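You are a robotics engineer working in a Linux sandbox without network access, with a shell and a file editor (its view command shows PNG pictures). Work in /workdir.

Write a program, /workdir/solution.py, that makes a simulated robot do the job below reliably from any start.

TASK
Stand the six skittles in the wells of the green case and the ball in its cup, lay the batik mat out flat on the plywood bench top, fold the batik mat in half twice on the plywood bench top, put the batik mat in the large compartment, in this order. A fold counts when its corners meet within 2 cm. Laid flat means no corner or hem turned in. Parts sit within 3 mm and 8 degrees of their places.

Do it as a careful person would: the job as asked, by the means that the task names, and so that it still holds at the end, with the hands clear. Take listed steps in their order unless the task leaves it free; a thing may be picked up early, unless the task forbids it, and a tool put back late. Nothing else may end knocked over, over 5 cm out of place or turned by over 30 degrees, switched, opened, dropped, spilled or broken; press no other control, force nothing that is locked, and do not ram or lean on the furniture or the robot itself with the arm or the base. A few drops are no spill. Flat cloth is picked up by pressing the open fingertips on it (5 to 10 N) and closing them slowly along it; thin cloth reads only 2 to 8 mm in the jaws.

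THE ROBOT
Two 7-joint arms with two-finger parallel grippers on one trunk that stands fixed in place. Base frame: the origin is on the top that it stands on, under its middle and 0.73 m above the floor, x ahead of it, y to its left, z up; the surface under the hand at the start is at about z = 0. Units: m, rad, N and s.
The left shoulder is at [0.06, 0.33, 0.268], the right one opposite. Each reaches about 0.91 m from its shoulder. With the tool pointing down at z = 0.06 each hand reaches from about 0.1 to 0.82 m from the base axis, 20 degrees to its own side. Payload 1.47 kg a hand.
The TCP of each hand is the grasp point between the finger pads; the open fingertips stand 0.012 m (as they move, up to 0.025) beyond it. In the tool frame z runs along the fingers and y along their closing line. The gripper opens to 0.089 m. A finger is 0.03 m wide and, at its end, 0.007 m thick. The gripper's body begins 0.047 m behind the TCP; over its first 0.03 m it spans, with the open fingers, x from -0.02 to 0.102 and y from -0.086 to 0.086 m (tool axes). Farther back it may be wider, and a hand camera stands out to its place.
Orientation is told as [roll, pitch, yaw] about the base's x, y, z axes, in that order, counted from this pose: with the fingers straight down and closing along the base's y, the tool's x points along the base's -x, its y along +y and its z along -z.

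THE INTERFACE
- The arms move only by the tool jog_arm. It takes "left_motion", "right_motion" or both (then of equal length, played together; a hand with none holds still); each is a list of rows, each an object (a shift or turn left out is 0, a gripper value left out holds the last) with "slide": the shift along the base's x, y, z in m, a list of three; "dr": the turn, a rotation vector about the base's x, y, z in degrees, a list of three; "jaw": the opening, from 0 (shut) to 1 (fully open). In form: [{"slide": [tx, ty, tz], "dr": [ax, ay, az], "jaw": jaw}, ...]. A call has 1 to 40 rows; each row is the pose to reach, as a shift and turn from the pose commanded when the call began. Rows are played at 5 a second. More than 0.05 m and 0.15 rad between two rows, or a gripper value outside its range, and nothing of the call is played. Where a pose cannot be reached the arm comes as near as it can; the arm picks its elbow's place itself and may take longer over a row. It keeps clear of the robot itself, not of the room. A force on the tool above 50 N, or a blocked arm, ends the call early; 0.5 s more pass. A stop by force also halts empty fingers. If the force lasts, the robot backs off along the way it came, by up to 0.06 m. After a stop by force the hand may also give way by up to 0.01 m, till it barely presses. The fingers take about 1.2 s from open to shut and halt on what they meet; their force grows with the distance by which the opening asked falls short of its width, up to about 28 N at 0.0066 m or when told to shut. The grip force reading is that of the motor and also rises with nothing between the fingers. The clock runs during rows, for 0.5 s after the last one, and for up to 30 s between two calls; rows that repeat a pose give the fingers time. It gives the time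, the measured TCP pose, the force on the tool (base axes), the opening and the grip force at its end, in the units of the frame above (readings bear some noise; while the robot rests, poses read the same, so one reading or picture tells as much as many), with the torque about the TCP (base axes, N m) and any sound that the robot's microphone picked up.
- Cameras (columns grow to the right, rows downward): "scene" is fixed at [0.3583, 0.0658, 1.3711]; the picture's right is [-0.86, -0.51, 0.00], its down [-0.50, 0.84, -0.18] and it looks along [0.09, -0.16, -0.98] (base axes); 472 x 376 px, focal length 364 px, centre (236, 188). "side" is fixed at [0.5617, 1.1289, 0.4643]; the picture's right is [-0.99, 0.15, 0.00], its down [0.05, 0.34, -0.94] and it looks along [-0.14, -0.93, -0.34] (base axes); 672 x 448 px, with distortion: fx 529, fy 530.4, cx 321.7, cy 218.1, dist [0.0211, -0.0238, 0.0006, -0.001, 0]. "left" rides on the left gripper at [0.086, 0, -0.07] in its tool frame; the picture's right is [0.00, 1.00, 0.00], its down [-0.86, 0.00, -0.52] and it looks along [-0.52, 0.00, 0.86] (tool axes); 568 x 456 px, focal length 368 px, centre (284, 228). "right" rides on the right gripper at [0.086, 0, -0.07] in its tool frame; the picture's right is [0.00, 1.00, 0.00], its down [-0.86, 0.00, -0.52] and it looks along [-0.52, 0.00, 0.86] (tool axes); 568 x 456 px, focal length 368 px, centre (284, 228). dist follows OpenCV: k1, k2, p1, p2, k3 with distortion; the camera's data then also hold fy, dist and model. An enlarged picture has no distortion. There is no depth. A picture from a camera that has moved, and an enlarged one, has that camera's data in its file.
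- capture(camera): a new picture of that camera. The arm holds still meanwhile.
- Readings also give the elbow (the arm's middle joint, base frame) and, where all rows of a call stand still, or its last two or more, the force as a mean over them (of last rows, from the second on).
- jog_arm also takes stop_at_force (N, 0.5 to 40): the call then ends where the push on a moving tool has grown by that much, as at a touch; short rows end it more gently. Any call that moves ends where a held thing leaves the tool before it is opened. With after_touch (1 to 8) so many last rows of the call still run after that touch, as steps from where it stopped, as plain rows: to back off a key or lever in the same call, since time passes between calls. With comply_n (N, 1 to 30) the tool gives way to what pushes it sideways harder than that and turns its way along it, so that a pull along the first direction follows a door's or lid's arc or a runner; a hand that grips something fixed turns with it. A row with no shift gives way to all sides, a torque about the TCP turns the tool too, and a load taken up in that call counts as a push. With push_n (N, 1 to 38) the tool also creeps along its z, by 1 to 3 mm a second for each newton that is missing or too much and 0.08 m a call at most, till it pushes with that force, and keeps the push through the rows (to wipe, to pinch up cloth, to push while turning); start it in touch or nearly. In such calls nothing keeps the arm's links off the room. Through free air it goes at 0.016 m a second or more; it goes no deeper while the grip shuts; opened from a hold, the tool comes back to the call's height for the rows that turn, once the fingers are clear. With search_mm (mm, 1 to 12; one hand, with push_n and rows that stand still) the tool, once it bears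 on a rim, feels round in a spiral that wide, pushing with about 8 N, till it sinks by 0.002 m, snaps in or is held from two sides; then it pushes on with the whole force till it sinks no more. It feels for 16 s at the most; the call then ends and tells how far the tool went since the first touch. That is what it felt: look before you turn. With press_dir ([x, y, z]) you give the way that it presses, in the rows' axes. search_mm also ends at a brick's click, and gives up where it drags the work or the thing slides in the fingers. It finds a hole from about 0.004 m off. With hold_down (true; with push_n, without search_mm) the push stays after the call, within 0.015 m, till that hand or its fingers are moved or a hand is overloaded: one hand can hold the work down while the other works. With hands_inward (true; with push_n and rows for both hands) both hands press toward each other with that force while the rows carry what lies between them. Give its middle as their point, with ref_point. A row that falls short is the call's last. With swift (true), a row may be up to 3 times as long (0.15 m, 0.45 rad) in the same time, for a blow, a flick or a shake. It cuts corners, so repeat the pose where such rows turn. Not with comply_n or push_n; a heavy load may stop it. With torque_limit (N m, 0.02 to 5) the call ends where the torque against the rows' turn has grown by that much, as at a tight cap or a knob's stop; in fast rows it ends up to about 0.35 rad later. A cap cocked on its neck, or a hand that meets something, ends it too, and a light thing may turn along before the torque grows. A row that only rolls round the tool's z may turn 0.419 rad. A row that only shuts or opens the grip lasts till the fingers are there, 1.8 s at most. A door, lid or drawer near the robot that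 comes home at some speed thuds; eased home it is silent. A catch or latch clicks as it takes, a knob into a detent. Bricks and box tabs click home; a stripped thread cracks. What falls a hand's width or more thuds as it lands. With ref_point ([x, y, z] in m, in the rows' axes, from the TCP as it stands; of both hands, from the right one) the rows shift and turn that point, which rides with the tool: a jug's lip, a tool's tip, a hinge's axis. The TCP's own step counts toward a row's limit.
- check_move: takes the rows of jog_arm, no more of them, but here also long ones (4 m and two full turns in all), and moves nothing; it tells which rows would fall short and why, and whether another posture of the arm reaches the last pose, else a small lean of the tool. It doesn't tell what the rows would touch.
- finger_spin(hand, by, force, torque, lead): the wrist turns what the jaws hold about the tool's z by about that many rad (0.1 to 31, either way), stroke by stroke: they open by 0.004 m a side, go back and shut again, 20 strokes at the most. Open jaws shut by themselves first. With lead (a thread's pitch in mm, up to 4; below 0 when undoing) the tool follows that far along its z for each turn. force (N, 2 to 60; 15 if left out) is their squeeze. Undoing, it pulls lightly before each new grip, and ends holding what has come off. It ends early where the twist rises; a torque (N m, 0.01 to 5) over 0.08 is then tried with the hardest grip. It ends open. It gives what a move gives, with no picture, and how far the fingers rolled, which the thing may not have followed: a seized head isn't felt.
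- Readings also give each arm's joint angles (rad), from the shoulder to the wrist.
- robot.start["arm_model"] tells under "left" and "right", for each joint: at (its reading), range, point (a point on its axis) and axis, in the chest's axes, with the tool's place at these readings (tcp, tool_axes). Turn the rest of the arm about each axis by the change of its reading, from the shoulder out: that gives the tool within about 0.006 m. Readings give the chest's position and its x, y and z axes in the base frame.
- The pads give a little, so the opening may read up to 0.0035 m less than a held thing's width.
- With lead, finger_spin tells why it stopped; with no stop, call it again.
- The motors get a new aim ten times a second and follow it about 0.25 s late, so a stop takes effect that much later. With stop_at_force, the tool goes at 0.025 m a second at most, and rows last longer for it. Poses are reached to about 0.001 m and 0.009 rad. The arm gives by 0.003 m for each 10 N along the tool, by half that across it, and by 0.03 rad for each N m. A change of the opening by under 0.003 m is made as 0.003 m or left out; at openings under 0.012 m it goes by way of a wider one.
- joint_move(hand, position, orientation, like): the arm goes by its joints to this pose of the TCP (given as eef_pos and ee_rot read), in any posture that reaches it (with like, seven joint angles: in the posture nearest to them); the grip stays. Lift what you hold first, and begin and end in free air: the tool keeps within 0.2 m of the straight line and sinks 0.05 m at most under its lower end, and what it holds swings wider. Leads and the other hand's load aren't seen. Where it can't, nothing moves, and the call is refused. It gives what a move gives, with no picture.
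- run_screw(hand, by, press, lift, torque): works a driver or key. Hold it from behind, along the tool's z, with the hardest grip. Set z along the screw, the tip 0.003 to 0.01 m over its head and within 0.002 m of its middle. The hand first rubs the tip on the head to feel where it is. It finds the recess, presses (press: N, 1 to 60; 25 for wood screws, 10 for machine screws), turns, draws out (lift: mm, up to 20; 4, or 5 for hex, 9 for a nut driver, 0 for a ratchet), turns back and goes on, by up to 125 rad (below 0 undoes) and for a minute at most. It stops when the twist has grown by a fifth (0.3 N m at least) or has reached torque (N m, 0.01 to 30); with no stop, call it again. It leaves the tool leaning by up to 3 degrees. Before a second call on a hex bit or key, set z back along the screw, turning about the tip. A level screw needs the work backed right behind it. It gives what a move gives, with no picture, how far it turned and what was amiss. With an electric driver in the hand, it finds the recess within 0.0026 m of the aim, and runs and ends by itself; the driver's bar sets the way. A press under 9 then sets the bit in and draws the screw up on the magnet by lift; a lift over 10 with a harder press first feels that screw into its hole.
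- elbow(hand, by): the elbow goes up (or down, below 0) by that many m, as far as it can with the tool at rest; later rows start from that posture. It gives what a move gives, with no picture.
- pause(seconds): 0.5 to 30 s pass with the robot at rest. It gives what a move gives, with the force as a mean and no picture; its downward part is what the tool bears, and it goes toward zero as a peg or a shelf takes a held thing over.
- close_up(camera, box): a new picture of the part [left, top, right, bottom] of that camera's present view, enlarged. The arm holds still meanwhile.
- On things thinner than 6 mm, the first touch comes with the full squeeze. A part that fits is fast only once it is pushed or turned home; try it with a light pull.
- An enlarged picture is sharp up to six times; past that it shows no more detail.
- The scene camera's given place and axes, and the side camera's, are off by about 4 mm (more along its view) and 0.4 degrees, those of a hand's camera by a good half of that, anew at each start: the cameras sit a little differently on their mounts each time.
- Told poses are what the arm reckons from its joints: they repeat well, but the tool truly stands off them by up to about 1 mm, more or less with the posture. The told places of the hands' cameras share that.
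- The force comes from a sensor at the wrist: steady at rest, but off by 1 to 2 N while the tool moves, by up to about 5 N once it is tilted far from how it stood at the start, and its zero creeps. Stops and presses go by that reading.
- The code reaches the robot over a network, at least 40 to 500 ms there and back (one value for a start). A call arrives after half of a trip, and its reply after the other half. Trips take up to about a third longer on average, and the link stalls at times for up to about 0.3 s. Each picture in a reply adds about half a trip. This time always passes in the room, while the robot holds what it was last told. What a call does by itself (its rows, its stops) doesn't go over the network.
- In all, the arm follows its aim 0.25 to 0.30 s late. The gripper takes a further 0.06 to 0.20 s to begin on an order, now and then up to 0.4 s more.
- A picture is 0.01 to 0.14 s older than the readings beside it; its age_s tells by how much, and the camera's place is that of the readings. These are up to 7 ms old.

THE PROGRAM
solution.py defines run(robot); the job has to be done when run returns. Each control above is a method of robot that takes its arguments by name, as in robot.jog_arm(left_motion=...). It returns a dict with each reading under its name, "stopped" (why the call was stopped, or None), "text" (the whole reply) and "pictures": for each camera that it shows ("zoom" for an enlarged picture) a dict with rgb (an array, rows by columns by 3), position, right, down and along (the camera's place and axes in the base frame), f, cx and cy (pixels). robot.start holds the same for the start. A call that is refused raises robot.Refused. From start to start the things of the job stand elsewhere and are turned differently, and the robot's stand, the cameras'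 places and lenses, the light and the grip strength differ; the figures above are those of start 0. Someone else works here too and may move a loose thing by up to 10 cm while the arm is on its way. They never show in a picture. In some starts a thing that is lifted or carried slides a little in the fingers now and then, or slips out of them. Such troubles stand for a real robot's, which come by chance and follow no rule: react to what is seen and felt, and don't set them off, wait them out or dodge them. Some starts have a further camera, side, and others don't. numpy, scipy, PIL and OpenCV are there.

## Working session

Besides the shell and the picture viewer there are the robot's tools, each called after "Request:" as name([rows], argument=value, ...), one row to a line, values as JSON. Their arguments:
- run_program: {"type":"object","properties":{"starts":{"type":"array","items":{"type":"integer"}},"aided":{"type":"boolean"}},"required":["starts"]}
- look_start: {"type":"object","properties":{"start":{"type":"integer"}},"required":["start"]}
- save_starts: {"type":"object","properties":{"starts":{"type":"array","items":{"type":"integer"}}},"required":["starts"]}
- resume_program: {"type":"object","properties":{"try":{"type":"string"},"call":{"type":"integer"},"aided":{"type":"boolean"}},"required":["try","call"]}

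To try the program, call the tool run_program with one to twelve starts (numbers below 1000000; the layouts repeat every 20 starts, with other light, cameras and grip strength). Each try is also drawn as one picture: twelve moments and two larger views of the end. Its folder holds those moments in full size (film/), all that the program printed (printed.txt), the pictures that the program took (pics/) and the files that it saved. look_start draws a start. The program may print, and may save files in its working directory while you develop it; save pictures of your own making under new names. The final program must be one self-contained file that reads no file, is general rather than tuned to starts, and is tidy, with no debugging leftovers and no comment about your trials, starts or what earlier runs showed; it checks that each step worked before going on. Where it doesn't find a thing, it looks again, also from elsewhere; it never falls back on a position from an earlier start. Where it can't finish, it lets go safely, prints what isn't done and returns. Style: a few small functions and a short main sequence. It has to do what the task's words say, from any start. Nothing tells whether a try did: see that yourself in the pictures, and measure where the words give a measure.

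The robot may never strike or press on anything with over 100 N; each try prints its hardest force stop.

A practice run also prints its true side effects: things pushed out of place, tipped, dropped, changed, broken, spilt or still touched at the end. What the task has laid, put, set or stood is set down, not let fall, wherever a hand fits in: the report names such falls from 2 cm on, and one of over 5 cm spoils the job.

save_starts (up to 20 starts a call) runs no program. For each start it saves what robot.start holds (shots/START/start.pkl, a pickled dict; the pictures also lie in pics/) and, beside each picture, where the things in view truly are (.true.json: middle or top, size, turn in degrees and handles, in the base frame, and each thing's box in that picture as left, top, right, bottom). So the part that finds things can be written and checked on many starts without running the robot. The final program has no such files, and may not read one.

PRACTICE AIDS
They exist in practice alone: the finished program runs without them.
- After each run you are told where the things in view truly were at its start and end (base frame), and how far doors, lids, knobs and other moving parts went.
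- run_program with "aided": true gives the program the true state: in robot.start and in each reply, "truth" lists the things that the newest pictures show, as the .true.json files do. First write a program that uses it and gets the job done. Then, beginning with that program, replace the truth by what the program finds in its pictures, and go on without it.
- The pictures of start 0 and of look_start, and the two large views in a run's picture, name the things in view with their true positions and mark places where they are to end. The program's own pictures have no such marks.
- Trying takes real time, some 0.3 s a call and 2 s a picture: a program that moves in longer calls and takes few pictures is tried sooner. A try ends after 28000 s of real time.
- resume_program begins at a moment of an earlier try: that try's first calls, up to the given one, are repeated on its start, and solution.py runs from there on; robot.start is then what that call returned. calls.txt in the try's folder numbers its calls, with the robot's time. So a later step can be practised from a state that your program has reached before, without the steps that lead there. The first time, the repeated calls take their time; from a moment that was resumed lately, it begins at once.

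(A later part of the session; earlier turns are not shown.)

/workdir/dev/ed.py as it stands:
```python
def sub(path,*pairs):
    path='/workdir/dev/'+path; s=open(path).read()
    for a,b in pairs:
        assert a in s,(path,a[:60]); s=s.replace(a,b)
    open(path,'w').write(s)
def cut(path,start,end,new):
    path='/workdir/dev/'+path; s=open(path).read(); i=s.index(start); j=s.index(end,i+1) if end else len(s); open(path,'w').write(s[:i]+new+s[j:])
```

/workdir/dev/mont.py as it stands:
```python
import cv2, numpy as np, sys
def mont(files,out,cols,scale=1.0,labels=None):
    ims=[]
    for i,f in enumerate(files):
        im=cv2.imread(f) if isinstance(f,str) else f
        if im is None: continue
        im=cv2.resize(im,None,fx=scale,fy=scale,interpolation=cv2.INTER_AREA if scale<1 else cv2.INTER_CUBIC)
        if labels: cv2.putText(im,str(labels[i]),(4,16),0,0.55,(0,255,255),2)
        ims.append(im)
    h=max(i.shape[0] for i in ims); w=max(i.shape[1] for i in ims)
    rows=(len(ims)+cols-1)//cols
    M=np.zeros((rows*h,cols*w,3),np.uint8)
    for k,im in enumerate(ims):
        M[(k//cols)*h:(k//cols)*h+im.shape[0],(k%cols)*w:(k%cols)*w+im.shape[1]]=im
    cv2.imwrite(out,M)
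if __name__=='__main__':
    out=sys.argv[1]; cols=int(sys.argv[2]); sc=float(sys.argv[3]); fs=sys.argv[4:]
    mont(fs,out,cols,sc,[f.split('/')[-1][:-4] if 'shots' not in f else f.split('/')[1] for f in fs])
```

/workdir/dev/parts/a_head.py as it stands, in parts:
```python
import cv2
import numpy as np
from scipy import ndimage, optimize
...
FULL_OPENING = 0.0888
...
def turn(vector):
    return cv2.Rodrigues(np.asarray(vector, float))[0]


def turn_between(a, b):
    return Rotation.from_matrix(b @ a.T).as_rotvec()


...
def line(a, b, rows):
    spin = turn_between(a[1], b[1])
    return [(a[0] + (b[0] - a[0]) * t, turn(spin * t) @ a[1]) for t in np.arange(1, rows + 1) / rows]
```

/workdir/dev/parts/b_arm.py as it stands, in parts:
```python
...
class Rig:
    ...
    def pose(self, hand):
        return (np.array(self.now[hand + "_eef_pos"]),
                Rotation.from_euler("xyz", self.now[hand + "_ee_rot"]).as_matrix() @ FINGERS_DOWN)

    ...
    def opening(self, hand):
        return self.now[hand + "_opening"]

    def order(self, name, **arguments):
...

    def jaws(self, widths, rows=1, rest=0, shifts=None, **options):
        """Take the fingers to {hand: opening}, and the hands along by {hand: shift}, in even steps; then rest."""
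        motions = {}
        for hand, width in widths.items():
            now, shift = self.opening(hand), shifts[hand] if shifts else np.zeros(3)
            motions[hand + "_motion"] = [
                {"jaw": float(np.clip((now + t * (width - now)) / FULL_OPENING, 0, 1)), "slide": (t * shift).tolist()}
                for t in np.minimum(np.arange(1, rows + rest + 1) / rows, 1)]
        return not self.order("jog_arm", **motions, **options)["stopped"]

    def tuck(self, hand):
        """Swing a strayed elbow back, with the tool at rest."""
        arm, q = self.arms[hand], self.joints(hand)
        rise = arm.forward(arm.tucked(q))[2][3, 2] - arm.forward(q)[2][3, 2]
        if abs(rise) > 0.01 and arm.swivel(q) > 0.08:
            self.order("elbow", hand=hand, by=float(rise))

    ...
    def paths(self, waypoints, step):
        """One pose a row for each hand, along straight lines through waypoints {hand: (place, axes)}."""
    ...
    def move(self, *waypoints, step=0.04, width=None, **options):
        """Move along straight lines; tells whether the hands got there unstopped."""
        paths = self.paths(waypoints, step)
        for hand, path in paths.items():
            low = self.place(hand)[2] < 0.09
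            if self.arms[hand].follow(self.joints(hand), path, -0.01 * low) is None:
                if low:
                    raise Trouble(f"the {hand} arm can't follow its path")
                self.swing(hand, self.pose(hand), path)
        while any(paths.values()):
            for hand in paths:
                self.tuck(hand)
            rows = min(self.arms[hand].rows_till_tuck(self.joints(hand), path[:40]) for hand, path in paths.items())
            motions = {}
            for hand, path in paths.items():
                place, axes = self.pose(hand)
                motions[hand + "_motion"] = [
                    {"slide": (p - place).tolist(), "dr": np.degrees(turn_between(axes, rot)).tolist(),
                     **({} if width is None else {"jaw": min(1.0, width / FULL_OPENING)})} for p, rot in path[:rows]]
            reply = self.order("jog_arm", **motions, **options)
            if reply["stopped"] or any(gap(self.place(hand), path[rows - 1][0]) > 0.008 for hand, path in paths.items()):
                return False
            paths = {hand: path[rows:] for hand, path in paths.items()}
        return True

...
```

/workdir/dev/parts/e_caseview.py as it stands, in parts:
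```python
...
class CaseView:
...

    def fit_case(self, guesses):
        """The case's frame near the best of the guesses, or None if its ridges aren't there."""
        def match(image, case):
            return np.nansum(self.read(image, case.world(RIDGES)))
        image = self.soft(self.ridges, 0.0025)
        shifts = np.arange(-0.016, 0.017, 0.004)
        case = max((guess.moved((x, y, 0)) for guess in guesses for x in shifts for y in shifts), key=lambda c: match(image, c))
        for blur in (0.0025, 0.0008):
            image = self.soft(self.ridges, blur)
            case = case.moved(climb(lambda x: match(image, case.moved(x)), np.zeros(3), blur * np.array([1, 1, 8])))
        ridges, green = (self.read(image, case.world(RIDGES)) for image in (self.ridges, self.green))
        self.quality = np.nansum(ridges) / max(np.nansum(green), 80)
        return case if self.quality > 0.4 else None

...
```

```bash
cd /workdir; grep -h "^   survey" runs/0[12]*/log.txt | awk '{for(i=1;i<=NF;i++) if($i ~ /\]$/){print $(i+2); break}}' | sort -n | head -5; cp -r dev/parts dev/parts_027
for s in 20 21 22 23 24 25 26 27 28 29 30 31; do echo "== $s"; grep -E "^   (spread|step[0-9]) " runs/027_start$s/log.txt | sed -e 's/ true.*gaps/ gaps/; s/  */ /g' | cut -c1-110; done | head -150
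```

```text
0.7488153
0.7711294
0.78091425
0.78311425
0.78443015
== 20
 spread sides [228 408] area 0.760 flaws [ 5 4 3 18] 20 bare 369 gaps [181 207 411 414 455 457]
 step0 sides [228 408] area 0.760 flaws [ 5 4 2 17] 19 bare 370 gaps [181 207 411 414 455 457]
 step0 sides [132 379] area 0.389 flaws [26 54 27 25] 50 bare 405 gaps [ 18 159 215 224 371 381]
 step0 sides [ 77 425] area 0.308 flaws [22 1 26 23] 53 bare 387 gaps [ 59 197 219 277 359 409]
 spread sides [280 384] area 0.787 flaws [ 2 74 12 1] 65 bare 171 gaps [194 288 375 390 418 479]
 step0 sides [282 384] area 0.787 flaws [ 2 75 12 1] 65 bare 171 gaps [194 288 375 390 418 479]
 spread sides [273 405] area 0.822 flaws [ 7 24 6 36] 55 bare 183 gaps [191 288 384 398 435 476]
 step0 sides [274 403] area 0.822 flaws [ 7 24 7 35] 55 bare 243 gaps [191 288 384 398 435 476]
 spread sides [291 406] area 0.998 flaws [ 4 6 6 15] 12 bare 45 gaps [281 288 389 396 480 490]
 step0 sides [291 409] area 1.006 flaws [ 5 2 4 11] 8 bare 0 gaps [282 287 398 401 482 499]
 step1 sides [145 412] area 0.506 flaws [ 1 3 8 15] 11 bare 365 gaps [ 18 25 389 399 401 412]
 spread sides [290 408] area 0.995 flaws [ 8 15 9 10] 11 bare 16 gaps [280 281 395 395 481 488]
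 step0 sides [290 407] area 0.997 flaws [ 7 15 4 10] 11 bare 10 gaps [282 285 395 398 487 488]
 spread sides [292 410] area 1.008 flaws [ 6 17 3 6] 12 bare 11 gaps [279 290 399 400 485 496]
 step0 sides [292 411] area 1.013 flaws [ 5 11 2 4] 8 bare 0 gaps [284 292 404 405 492 500]
== 21
 spread sides [288 405] area 0.987 flaws [ 1 4 11 2] 8 bare 15 gaps [286 286 404 408 488 505]
 step0 sides [288 404] area 0.989 flaws [0 4 8 1] 7 bare 6 gaps [289 291 405 412 493 508]
 step1 sides [141 413] area 0.492 flaws [ 1 3 11 8] 8 bare 364 gaps [ 7 14 406 412 416 423]
 step2 sides [155 230] area 0.278 flaws [26 1 12 16] 23 bare 311 gaps [ 7 24 26 171 172 179]
 spread sides [288 407] area 0.987 flaws [ 8 11 4 9] 8 bare 8 gaps [283 284 395 401 488 489]
 step0 sides [288 408] area 0.990 flaws [9 4 1 8] 7 bare 10 gaps [286 291 404 405 491 502]
 step1 sides [141 411] area 0.492 flaws [2 1 7 7] 6 bare 359 gaps [ 7 11 407 407 410 411]
 step2 sides [143 204] area 0.248 flaws [2 0 0 5] 4 bare 303 gaps [ 5 10 13 14 21 22]
== 22
 spread sides [268 351] area 0.695 flaws [ 8 69 3 2] 56 bare 193 gaps [188 265 268 271 355 442]
 step0 sides [268 351] area 0.695 flaws [ 8 69 2 2] 56 bare 192 gaps [188 265 268 271 355 442]
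 spread sides [285 408] area 0.984 flaws [10 5 10 6] 9 bare 17 gaps [279 282 396 398 484 488]
 step0 sides [286 408] area 0.987 flaws [10 5 10 1] 8 bare 4 gaps [280 289 398 399 489 490]
 step1 sides [143 410] area 0.498 flaws [ 0 2 9 10] 12 bare 371 gaps [ 2 15 404 405 410 411]
 step2 sides [147 202] area 0.253 flaws [5 2 4 6] 4 bare 357 gaps [ 2 11 12 16 24 25]
 step3 sides [146 200] area 0.250 flaws [6 7 1 3] 11 bare 323 gaps [10 19 25 27 27 38]
== 23
 spread sides [281 409] area 0.954 flaws [ 3 26 9 4] 35 bare 71 gaps [263 284 374 397 449 495]
 step0 sides [280 409] area 0.954 flaws [ 3 25 9 4] 33 bare 72 gaps [263 284 374 397 449 495]
 spread sides [290 409] area 0.999 flaws [ 1 25 9 0] 18 bare 23 gaps [265 285 387 403 457 504]
 step0 sides [290 409] area 0.999 flaws [ 2 25 8 1] 18 bare 24 gaps [265 285 387 403 457 504]
 spread sides [290 410] area 0.998 flaws [ 2 25 11 1] 18 bare 23 gaps [264 284 388 401 455 503]
 step0 sides [290 410] area 0.998 flaws [ 2 25 11 2] 18 bare 23 gaps [264 284 388 401 455 503]
 spread sides [289 410] area 0.996 flaws [ 2 25 8 1] 18 bare 22 gaps [261 285 389 401 457 502]
 step0 sides [289 410] area 0.996 flaws [ 2 25 8 1] 18 bare 23 gaps [261 285 389 401 457 502]
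 spread sides [289 411] area 0.999 flaws [ 1 25 6 1] 19 bare 22 gaps [262 288 390 404 459 504]
 step0 sides [289 411] area 0.999 flaws [ 2 26 7 1] 18 bare 24 gaps [262 288 390 404 459 504]
 spread sides [289 410] area 0.997 flaws [ 2 25 9 1] 18 bare 23 gaps [263 286 388 403 455 504]
 step0 sides [289 411] area 0.997 flaws [ 2 25 9 2] 18 bare 24 gaps [263 286 388 403 455 504]
 spread sides [288 411] area 0.996 flaws [ 1 25 8 2] 18 bare 23 gaps [260 286 390 403 456 504]
 step0 sides [288 411] area 0.996 flaws [ 1 25 7 2] 18 bare 24 gaps [260 286 390 403 456 504]
 spread sides [289 411] area 0.998 flaws [ 1 25 7 1] 18 bare 23 gaps [264 287 390 404 458 506]
 step0 sides [289 411] area 0.998 flaws [ 1 25 7 1] 18 bare 22 gaps [264 287 390 404 458 506]
 spread sides [289 411] area 0.998 flaws [ 2 25 8 1] 18 bare 22 gaps [263 287 388 402 456 504]
 step0 sides [289 411] area 0.998 flaws [ 2 25 8 1] 18 bare 22 gaps [263 287 388 402 456 504]
 spread sides [288 411] area 0.998 flaws [ 2 25 7 0] 18 bare 24 gaps [264 287 389 403 457 505]
 step0 sides [288 411] area 0.998 flaws [ 2 25 7 1] 18 bare 23 gaps [264 287 389 403 457 505]
== 24
 spread sides [234 403] area 0.840 flaws [ 5 7 3 11] 53 bare 55 gaps [192 286 391 411 452 475]
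 step0 sides [246 403] area 0.840 flaws [ 5 7 10 13] 41 bare 53 gaps [192 286 391 411 452 475]
 spread sides [288 407] area 0.989 flaws [1 1 9 8] 7 bare 27 gaps [286 292 398 412 496 499]
 step0 sides [289 408] area 0.993 flaws [ 1 1 10 8] 8 bare 29 gaps [285 293 398 415 497 500]
 step1 sides [141 410] area 0.489 flaws [0 1 7 6] 7 bare 366 gaps [ 7 11 403 410 412 418]
 step2 sides [143 202] area 0.245 flaws [1 1 1 5] 4 bare 317 gaps [ 7 7 13 16 18 20]
 step3 sides [116 248] area 0.242 flaws [ 2 30 1 0] 23 bare 228 gaps [ 53 55 56 82 97 117]
== 25
 spread sides [255 410] area 0.914 flaws [ 7 4 13 2] 40 bare 220 gaps [228 283 397 413 475 480]
 step0 sides [255 410] area 0.914 flaws [ 7 4 13 1] 39 bare 220 gaps [228 283 397 413 475 480]
 spread sides [290 411] area 1.005 flaws [0 2 8 1] 6 bare 53 gaps [290 294 406 408 496 505]
 step0 sides [291 411] area 1.011 flaws [1 3 6 1] 4 bare 0 gaps [290 292 410 411 500 507]
 step1 sides [143 415] area 0.502 flaws [1 2 8 6] 6 bare 368 gaps [ 3 9 408 411 416 418]
 step2 sides [147 204] area 0.256 flaws [5 2 2 3] 3 bare 456 gaps [ 4 13 13 13 25 25]
 step3 sides [117 282] area 0.254 flaws [35 27 33 1] 29 bare 297 gaps [ 40 51 73 89 120 152]
== 26
 spread sides [287 405] area 0.983 flaws [5 1 3 8] 7 bare 0 gaps [290 292 404 411 494 506]
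 step0 sides [287 405] area 0.982 flaws [6 1 2 8] 7 bare 0 gaps [289 293 402 412 494 506]
 step1 sides [141 407] area 0.488 flaws [2 1 6 6] 6 bare 353 gaps [ 10 12 407 409 416 419]
 step2 sides [141 194] area 0.234 flaws [3 1 0 6] 9 bare 322 gaps [ 9 21 50 53 67 71]
 spread sides [286 406] area 0.984 flaws [6 9 4 4] 7 bare 0 gaps [283 288 399 403 488 496]
 step0 sides [286 407] area 0.985 flaws [5 3 4 4] 6 bare 0 gaps [284 292 402 407 495 499]
 step1 sides [141 409] area 0.490 flaws [1 0 8 5] 6 bare 357 gaps [ 5 14 405 408 410 413]
 step2 sides [141 402] area 0.470 flaws [ 8 0 14 5] 15 bare 351 gaps [ 5 14 399 401 403 405]
 step2 sides [141 203] area 0.242 flaws [6 1 3 5] 10 bare 309 gaps [13 31 32 32 50 52]
 step3 sides [144 220] area 0.261 flaws [14 6 21 7] 18 bare 319 gaps [17 30 43 43 51 57]
== 27
 spread sides [290 406] area 0.984 flaws [ 2 14 10 2] 14 bare 0 gaps [277 290 395 415 488 501]
 step0 sides [289 406] area 0.986 flaws [ 2 12 10 5] 12 bare 4 gaps [283 292 398 415 489 506]
 spread sides [290 409] area 1.002 flaws [3 4 5 7] 6 bare 3 gaps [289 291 392 413 493 498]
 step0 sides [291 410] area 1.010 flaws [3 4 4 3] 4 bare 0 gaps [291 292 400 412 499 501]
 step1 sides [143 411] area 0.500 flaws [0 1 4 8] 5 bare 373 gaps [ 4 20 404 406 415 416]
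 step2 sides [147 205] area 0.256 flaws [3 1 4 8] 6 bare 308 gaps [ 9 15 15 16 16 22]
 step3 sides [123 233] area 0.236 flaws [30 1 6 20] 28 bare 379 gaps [36 47 69 74 78 93]
== 28
 spread sides [168 415] area 0.458 flaws [72 94 1 3] 72 bare 252 gaps [ 35 213 365 389 398 406]
 step0 sides [168 415] area 0.457 flaws [72 93 1 3] 71 bare 259 gaps [ 35 213 365 389 398 406]
 spread sides [255 404] area 0.873 flaws [4 4 2 3] 6 bare 370 gaps [235 238 405 410 468 474]
 step0 sides [255 404] area 0.873 flaws [4 4 2 2] 6 bare 370 gaps [235 238 405 410 468 474]
 spread sides [286 407] area 0.984 flaws [6 1 6 4] 5 bare 174 gaps [282 293 406 413 500 500]
 step0 sides [286 407] area 0.984 flaws [6 1 6 4] 6 bare 165 gaps [282 293 406 413 500 500]
 spread sides [283 408] area 0.976 flaws [4 2 7 4] 5 bare 6 gaps [279 292 401 415 497 498]
 step0 sides [285 409] area 0.986 flaws [3 3 3 1] 3 bare 0 gaps [288 292 409 415 502 505]
 step1 sides [145 410] area 0.502 flaws [1 0 5 5] 6 bare 366 gaps [ 5 6 411 414 414 417]
 step2 sides [149 202] area 0.255 flaws [6 1 3 4] 5 bare 473 gaps [ 5 6 13 14 15 16]
 step3 sides [120 234] area 0.224 flaws [14 1 26 30] 24 bare 355 gaps [ 40 51 87 91 101 104]
== 29
 spread sides [290 408] area 0.998 flaws [3 9 0 7] 6 bare 0 gaps [284 294 404 410 498 500]
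 step0 sides [289 408] area 0.998 flaws [3 6 1 6] 5 bare 0 gaps [288 292 408 409 499 503]
 step1 sides [146 409] area 0.505 flaws [1 1 5 8] 6 bare 364 gaps [ 6 13 409 411 411 413]
 step2 sides [143 203] area 0.247 flaws [2 0 3 5] 6 bare 351 gaps [10 13 17 17 18 21]
 step3 sides [146 200] area 0.251 flaws [9 6 2 6] 11 bare 322 gaps [14 15 20 34 42 47]
== 30
 spread sides [289 402] area 0.980 flaws [9 2 7 5] 9 bare 32 gaps [279 290 399 411 493 497]
 step0 sides [289 403] area 0.981 flaws [9 3 5 4] 9 bare 15 gaps [276 289 404 412 493 499]
 step1 sides [142 407] area 0.489 flaws [ 1 2 10 5] 8 bare 362 gaps [ 6 9 411 412 416 417]
 step2 sides [143 203] area 0.247 flaws [1 0 1 9] 7 bare 316 gaps [ 8 9 14 17 20 22]
 step3 sides [158 205] area 0.268 flaws [17 15 5 7] 14 bare 320 gaps [ 5 10 11 32 34 37]
== 31
 spread sides [250 392] area 0.727 flaws [14 84 4 4] 71 bare 105 gaps [197 231 336 392 394 445]
 step0 sides [250 392] area 0.727 flaws [14 84 3 4] 71 bare 103 gaps [197 231 336 392 394 445]
 spread sides [236 406] area 0.507 flaws [191 3 8 1] 117 bare 230 gaps [190 218 284 299 406 462]
 step0 sides [246 406] area 0.506 flaws [199 2 9 1] 122 bare 348 gaps [190 218 284 299 406 462]
 spread sides [266 405] area 0.809 flaws [ 6 15 64 7] 56 bare 170 gaps [159 266 366 383 402 478]
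 step0 sides [254 405] area 0.809 flaws [ 5 15 53 3] 46 bare 169 gaps [159 266 366 383 402 478]
 spread sides [286 409] area 0.984 flaws [ 2 12 20 6] 14 bare 45 gaps [278 281 390 400 473 495]
 step0 sides [289 411] area 0.995 flaws [ 3 12 16 4] 11 bare 13 gaps [281 288 395 407 481 502]
 spread sides [286 410] area 0.986 flaws [ 2 10 12 4] 10 bare 58 gaps [283 285 399 404 483 499]
 step0 sides [288 410] area 0.995 flaws [ 2 12 11 4] 10 bare 15 gaps [279 290 403 406 486 503]
 step1 sides [142 412] area 0.495 flaws [2 2 9 6] 6 bare 369 gaps [ 6 10 403 404 411 413]
 step2 sides [144 202] area 0.247 flaws [ 2 1 2 10] 8 bare 319 gaps [ 4 15 16 17 28 29]
 step3 sides [136 286] area 0.274 flaws [28 43 50 1] 36 bare 227 gaps [ 56 79 89 92 103 131]
```

```bash
cd /workdir/dev; cat > t.py <<'EOF'
from ed import *
# ---- arm
sub('parts/a_head.py',("import cv2\n","import itertools\n\nimport cv2\n"),
("""    return [(a[0] + (b[0] - a[0]) * t, turn(spin * t) @ a[1]) for t in np.arange(1, rows + 1) / rows]


""","""    return [(a[0] + (b[0] - a[0]) * t, turn(spin * t) @ a[1]) for t in np.arange(1, rows + 1) / rows]


def row(a, b, width=None):
    \"\"\"A row of a call that begins at pose a and reaches pose b.\"\"\"
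    jaw = {} if width is None else {"jaw": float(np.clip(width / FULL_OPENING, 0, 1))}
    return {"slide": (b[0] - a[0]).tolist(), "dr": np.degrees(turn_between(a[1], b[1])).tolist(), **jaw}
"""))
cut('parts/b_arm.py','    def jaws(','    def tuck(','''    def jaws(self, widths, rows=1, rest=0, poses=None, **options):
        """Take the fingers to {hand: opening} in even steps, then rest. The hands follow {hand: pose for an opening}."""
        motions = {}
        for hand, width in widths.items():
            steps = np.r_[np.linspace(self.opening(hand), width, rows + 1), [width] * rest]
            path = [poses[hand](step) if poses else self.pose(hand) for step in steps]
            motions[hand + "_motion"] = [row(path[0], pose, step) for pose, step in zip(path[1:], steps[1:])]
        return not self.order("jog_arm", **motions, **options)["stopped"]

''')
cut('parts/b_arm.py','            motions = {}\n            for hand, path in paths.items():\n                place, axes','            reply = self.order("jog_arm"','''            motions = {hand + "_motion": [row(self.pose(hand), pose, width) for pose in path[:rows]]
                       for hand, path in paths.items()}
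''')
# ---- case
sub('parts/e_caseview.py',('def fit_case(self, guesses):','def fit_case(self, guesses, steps=4):'),
('''"""The case's frame near the best of the guesses, or None if its ridges aren't there."""''','''"""The case's frame within so many steps of the best of the guesses, or None if its ridges aren't there."""'''),
("shifts = np.arange(-0.016, 0.017, 0.004)","shifts = 0.004 * np.arange(-steps, steps + 1)"),("self.quality > 0.4 else","self.quality > 0.6 else"))
EOF
python3 t.py; grep -n "fell short" -B12 ../runs/027_start20/log.txt | sed -e 's/ {}//; s/0\.\([0-9]\)/.\1/g; s/, /,/g' | cut -c1-200; python3 mont.py m1.png 3 1 $(ls ../runs/027_start21/pics/*.png | tail -6)
```

```text
755-   MAT  [[.417,-.288,.001],[.255,.072,.001],[.51,.191,.001],[.671,-.17,.001]] open .97 top .014
756-   MAT spread [[.417,-.288,.001],[.255,.072,.001],[.51,.191,.001],[.671,-.17,.001]] open .97 top .014
757-   spread sides [290 408] area .995 flaws [ 8 15  9 10] 11 bare 16 true [[-136,-202,1],[-132,192,1],[149,193,1],[144,-202,1]] gaps [280 281 395 395 481 488]
758-#475 t833.2 joint L [.489 .164 .19 ] r[  0   0 160] F[.1,.4,.4] o42.9 c.24 s.0
759-#476 t836.7 joint R [ .638 -.159  .19 ] r[ 0  0 70] F[-.7,-.3,-.1] o42.9 c.18 s.7
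760-#477 t838.9 jog_a L [.49  .163 .061] r[  0   0 160] F[.0,.3,.4] o.0 c.26 s.0 R [ .638 -.158  .06 ] r[ 0  0 70] F[-.2,-.2,-.4] o.0 c.21 s.7
761-#478 t839.9 jog_a L [.489 .163 .031] r[  0   0 160] F[.0,.4,-.1] o.0 c.26 s.0 R [ .639 -.158  .032] r[ 0  0 69] F[-.2,.0,-.2] o.0 c.21 s.7
762-#479 t843.1 jog_a L [.49  .162 .026] r[  0   0 160] F[-1.9,.4,9.4] o.0 c.27 s.0 R [ .64  -.158  .026] r[ 0  0 69] F[-2.7,-.3,1.7] o.0 c.21 s.7
763-#480 t843.9 jog_a L [.487 .164 .042] r[  0   0 160] F[.1,.5,.1] o.0 c.26 s.0 R [ .636 -.158  .04 ] r[ 0  0 70] F[-.4,.1,-.6] o.0 c.22 s.7
764-#481 t845.1 jog_a L [.495 .176 .032] r[  0   0 160] F[.0,.3,.6] o.0 c.27 s.0 R [ .652 -.164  .034] r[ 0  0 70] F[-.3,.1,-.5] o.0 c.20 s.7
765-#482 t848.3 jog_a L [.496 .176 .026] r[  0   0 160] F[-1.8,1.6,9.7] o.0 c.27 s.0 R [ .654 -.164  .026] r[ 0  0 70] F[-3.2,-.1,1.8] o.0 c.20 s.7
766-#483 t849.1 jog_a L [.49  .177 .042] r[  0   0 160] F[-.3,.4,.6] o.0 c.26 s.0 R [ .648 -.164  .041] r[ 0  0 70] F[.1,.0,-.4] o.0 c.21 s.7
767:   Trouble a move ended early (it fell short)Traceback (most recent call last):
  File "/workdir/dev/t.py", line 3, in <module>
    sub('parts/a_head.py',("import cv2\n","import itertools\n\nimport cv2\n"),
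    ~~~^^^^^^^^^^^^^^^^^^^^^^^^^^^^^^^^^^^^^^^^^^^^^^^^^^^^^^^^^^^^^^^^^^^^^^^
    ("""    return [(a[0] + (b[0] - a[0]) * t, turn(spin * t) @ a[1]) for t in np.arange(1, rows + 1) / rows]
    ^^^^^^^^^^^^^^^^^^^^^^^^^^^^^^^^^^^^^^^^^^^^^^^^^^^^^^^^^^^^^^^^^^^^^^^^^^^^^^^^^^^^^^^^^^^^^^^^^^^^^^^^^
    ...<8 lines>...
        return {"slide": (b[0] - a[0]).tolist(), "dr": np.degrees(turn_between(a[1], b[1])).tolist(), **jaw}
        ^^^^^^^^^^^^^^^^^^^^^^^^^^^^^^^^^^^^^^^^^^^^^^^^^^^^^^^^^^^^^^^^^^^^^^^^^^^^^^^^^^^^^^^^^^^^^^^^^^^^
    """))
    ^^^^^
  File "/workdir/dev/ed.py", line 4, in sub
    assert a in s,(path,a[:60]); s=s.replace(a,b)
           ^^^^^^
AssertionError: ('/workdir/dev/parts/a_head.py', '    return [(a[0] + (b[0] - a[0]) * t, turn(spin * t) @ a[1]')
```

View /workdir/dev/m1.png

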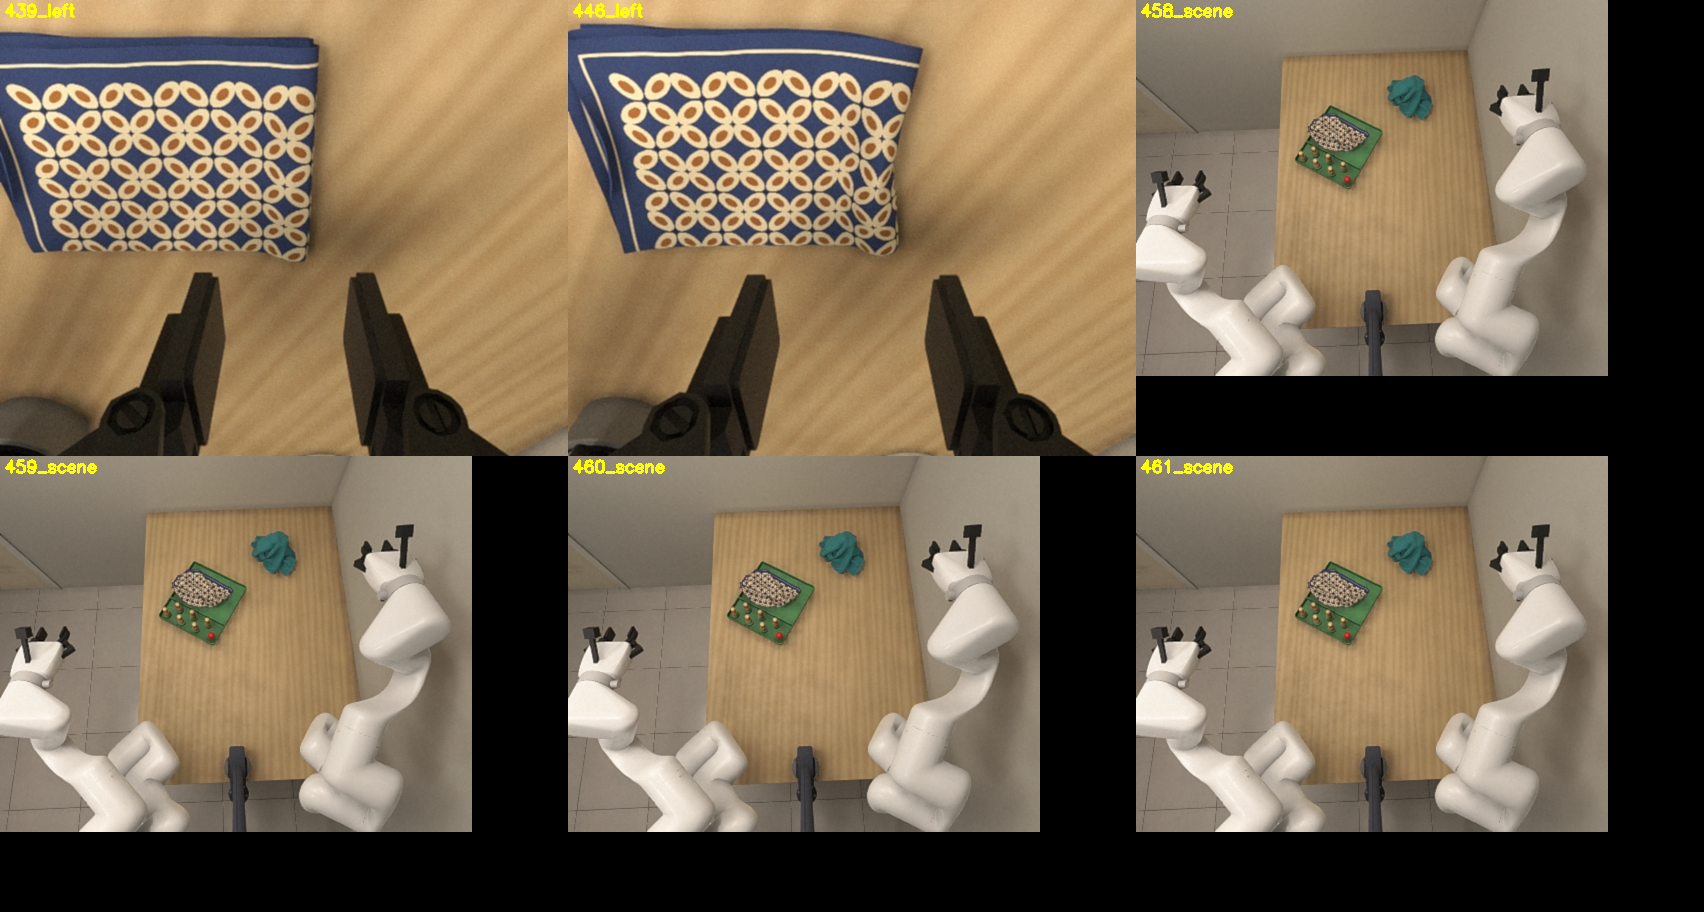

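```bash
cd /workdir; grep -h -E "jog_a L .* R " runs/027_start2[0-9]/log.txt | grep -E "0\.02[0-9]\] .* 0\.02[0-9]\]" | sed -E 's/.*L \[([^]]*)\] r\[[^]]*\] F\[([^]]*)\] o([0-9.]*).* R \[([^]]*)\] r\[[^]]*\] F\[([^]]*)\] o([0-9.]*).*/\1 | \2 | \3 || \4 | \5 | \6/' | sed 's/  */ /g' | awk 'NR%3==0' | head -50; tail -c 300 dev/parts/a_head.py | cat -A | tail -5
```

```text
0.464 0.149 0.026 | -2.0, 0.3, 10.2 | 0.0 || 0.616 -0.168 0.026 | -1.8, -0.8, 8.9 | 0.0
0.232 0.062 0.026 | -0.9, 1.4, 12.9 | 0.0 || 0.387 -0.283 0.026 | -1.8, -0.6, 13.5 | 0.0
0.49 0.162 0.026 | -1.9, 0.4, 9.4 | 0.0 || 0.64 -0.158 0.026 | -2.7, -0.3, 10.7 | 0.0
0.515 0.154 0.026 | -1.1, 0.0, 7.0 | 2.7 || 0.651 -0.133 0.026 | 0.4, -0.3, 6.7 | 5.1
0.267 0.068 0.026 | -0.1, -0.5, 6.1 | 0.0 || 0.394 -0.262 0.026 | -1.4, -0.7, 6.9 | 0.0
0.437 0.133 0.026 | -1.4, 2.2, 9.8 | 0.0 || 0.609 -0.2 0.026 | -2.0, 0.5, 9.7 | 0.0
0.33 0.062 0.026 | -1.5, 1.2, 8.9 | 40.3 || 0.498 -0.258 0.026 | -2.2, 0.7, 9.5 | 40.3
0.427 0.132 0.026 | -1.4, 1.0, 9.9 | 0.0 || 0.62 -0.191 0.026 | -1.8, -0.4, 9.9 | 0.0
0.321 0.063 0.025 | -1.1, 0.7, 8.6 | 40.3 || 0.507 -0.251 0.026 | -2.0, 0.2, 8.8 | 40.3
0.486 0.175 0.026 | -2.9, 0.2, 11.5 | 0.0 || 0.639 -0.168 0.026 | -3.0, -0.2, 11.3 | 0.0
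0.381 0.117 0.026 | -1.6, 0.9, 8.3 | 40.3 || 0.522 -0.21 0.026 | -2.9, 0.2, 8.8 | 40.3
0.511 0.132 0.026 | -1.3, -0.5, 7.8 | 2.5 || 0.618 -0.168 0.026 | -0.3, 0.3, 7.4 | 2.5
0.473 0.12 0.025 | -1.6, 0.7, 7.5 | 39.5 || 0.603 -0.17 0.025 | -1.9, 0.6, 8.4 | 39.2
0.466 0.125 0.026 | -1.4, -0.2, 6.2 | 7.6 || 0.603 -0.162 0.026 | -0.3, 0.4, 7.3 | 6.7
0.471 0.122 0.025 | -1.6, 0.9, 7.9 | 40.0 || 0.605 -0.168 0.025 | -1.8, 0.5, 7.6 | 40.0
0.466 0.121 0.026 | -0.8, 0.3, 8.0 | 6.4 || 0.602 -0.168 0.026 | -1.6, 0.4, 6.7 | 6.7
0.47 0.122 0.025 | -1.1, 0.4, 7.9 | 39.5 || 0.602 -0.167 0.025 | -1.9, 0.2, 7.8 | 40.0
 0.24 -0.012 0.026 | 0.2, 0.5, 8.3 | 2.4 || 0.402 -0.276 0.026 | 0.1, -0.9, 7.1 | 2.4
0.212 0.02 0.026 | 0.2, -0.3, 7.5 | 0.0 || 0.365 -0.31 0.026 | -2.6, -0.2, 12.7 | 0.0
0.327 0.07 0.026 | -0.5, 0.5, 6.8 | 2.4 || 0.481 -0.255 0.027 | -1.7, -0.5, 7.0 | 4.1
0.442 0.146 0.026 | -2.2, 0.5, 10.0 | 0.0 || 0.596 -0.185 0.026 | -0.5, 0.1, 9.2 | 0.0
0.206 0.042 0.026 | -1.0, 0.4, 7.8 | 0.0 || 0.372 -0.308 0.026 | -3.0, 0.0, 11.2 | 0.0
0.424 0.135 0.026 | -1.2, 0.7, 9.7 | 0.0 || 0.6 -0.176 0.026 | -2.1, 0.3, 10.2 | 0.0
0.197 0.025 0.026 | -0.4, -0.6, 6.5 | 0.0 || 0.384 -0.306 0.026 | -0.5, -1.3, 8.6 | 0.0
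0.426 0.139 0.026 | -1.6, 0.8, 10.0 | 0.0 || 0.604 -0.174 0.025 | -2.4, -0.4, 10.0 | 0.0
0.206 0.021 0.026 | -0.4, 1.6, 13.1 | 0.0 || 0.391 -0.306 0.026 | -2.8, 0.2, 10.0 | 0.0
0.461 0.14 0.026 | -0.6, 0.2, 10.0 | 0.0 || 0.601 -0.188 0.027 | -1.9, 0.2, 10.1 | 0.0
0.233 0.039 0.026 | 0.5, -0.5, 5.4 | 0.0 || 0.377 -0.305 0.026 | -2.7, 0.4, 12.7 | 0.0
0.451 0.139 0.026 | -1.6, 0.9, 11.5 | 0.0 || 0.606 -0.186 0.027 | -1.4, 0.4, 9.9 | 0.0
0.217 0.04 0.026 | -0.6, 3.6, 17.5 | 0.0 || 0.381 -0.306 0.026 | -3.6, 1.4, 18.2 | 0.0
0.265 0.041 0.025 | -0.4, 1.3, 7.1 | 40.4 || 0.375 -0.25 0.024 | -0.2, 1.6, 8.6 | 38.4
0.468 0.133 0.026 | -0.8, -0.2, 7.7 | 2.4 || 0.599 -0.153 0.025 | -1.2, -0.7, 7.6 | 2.4
0.243 0.059 0.026 | -0.3, -0.6, 5.6 | 0.0 || 0.401 -0.27 0.026 | -0.4, 0.6, 8.3 | 0.0
0.356 0.11 0.026 | -0.7, 0.5, 5.3 | 2.4 || 0.509 -0.216 0.026 | 0.0, -0.6, 7.1 | 2.8
0.249 0.029 0.026 | -0.2, 0.8, 9.3 | 0.0 || 0.403 -0.295 0.026 | -1.8, -0.4, 9.2 | 0.0
0.358 0.084 0.026 | -1.7, -0.3, 8.9 | 2.4 || 0.515 -0.239 0.026 | 0.3, -1.7, 5.9 | 2.4
$
def line(a, b, rows):$
    spin = turn_between(a[1], b[1])$
    return [(a[0] + (b[0] - a[0]) * t, turn(spin * t) @ a[1]) for t in np.arange(1, rows + 1) / rows]$
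$
```

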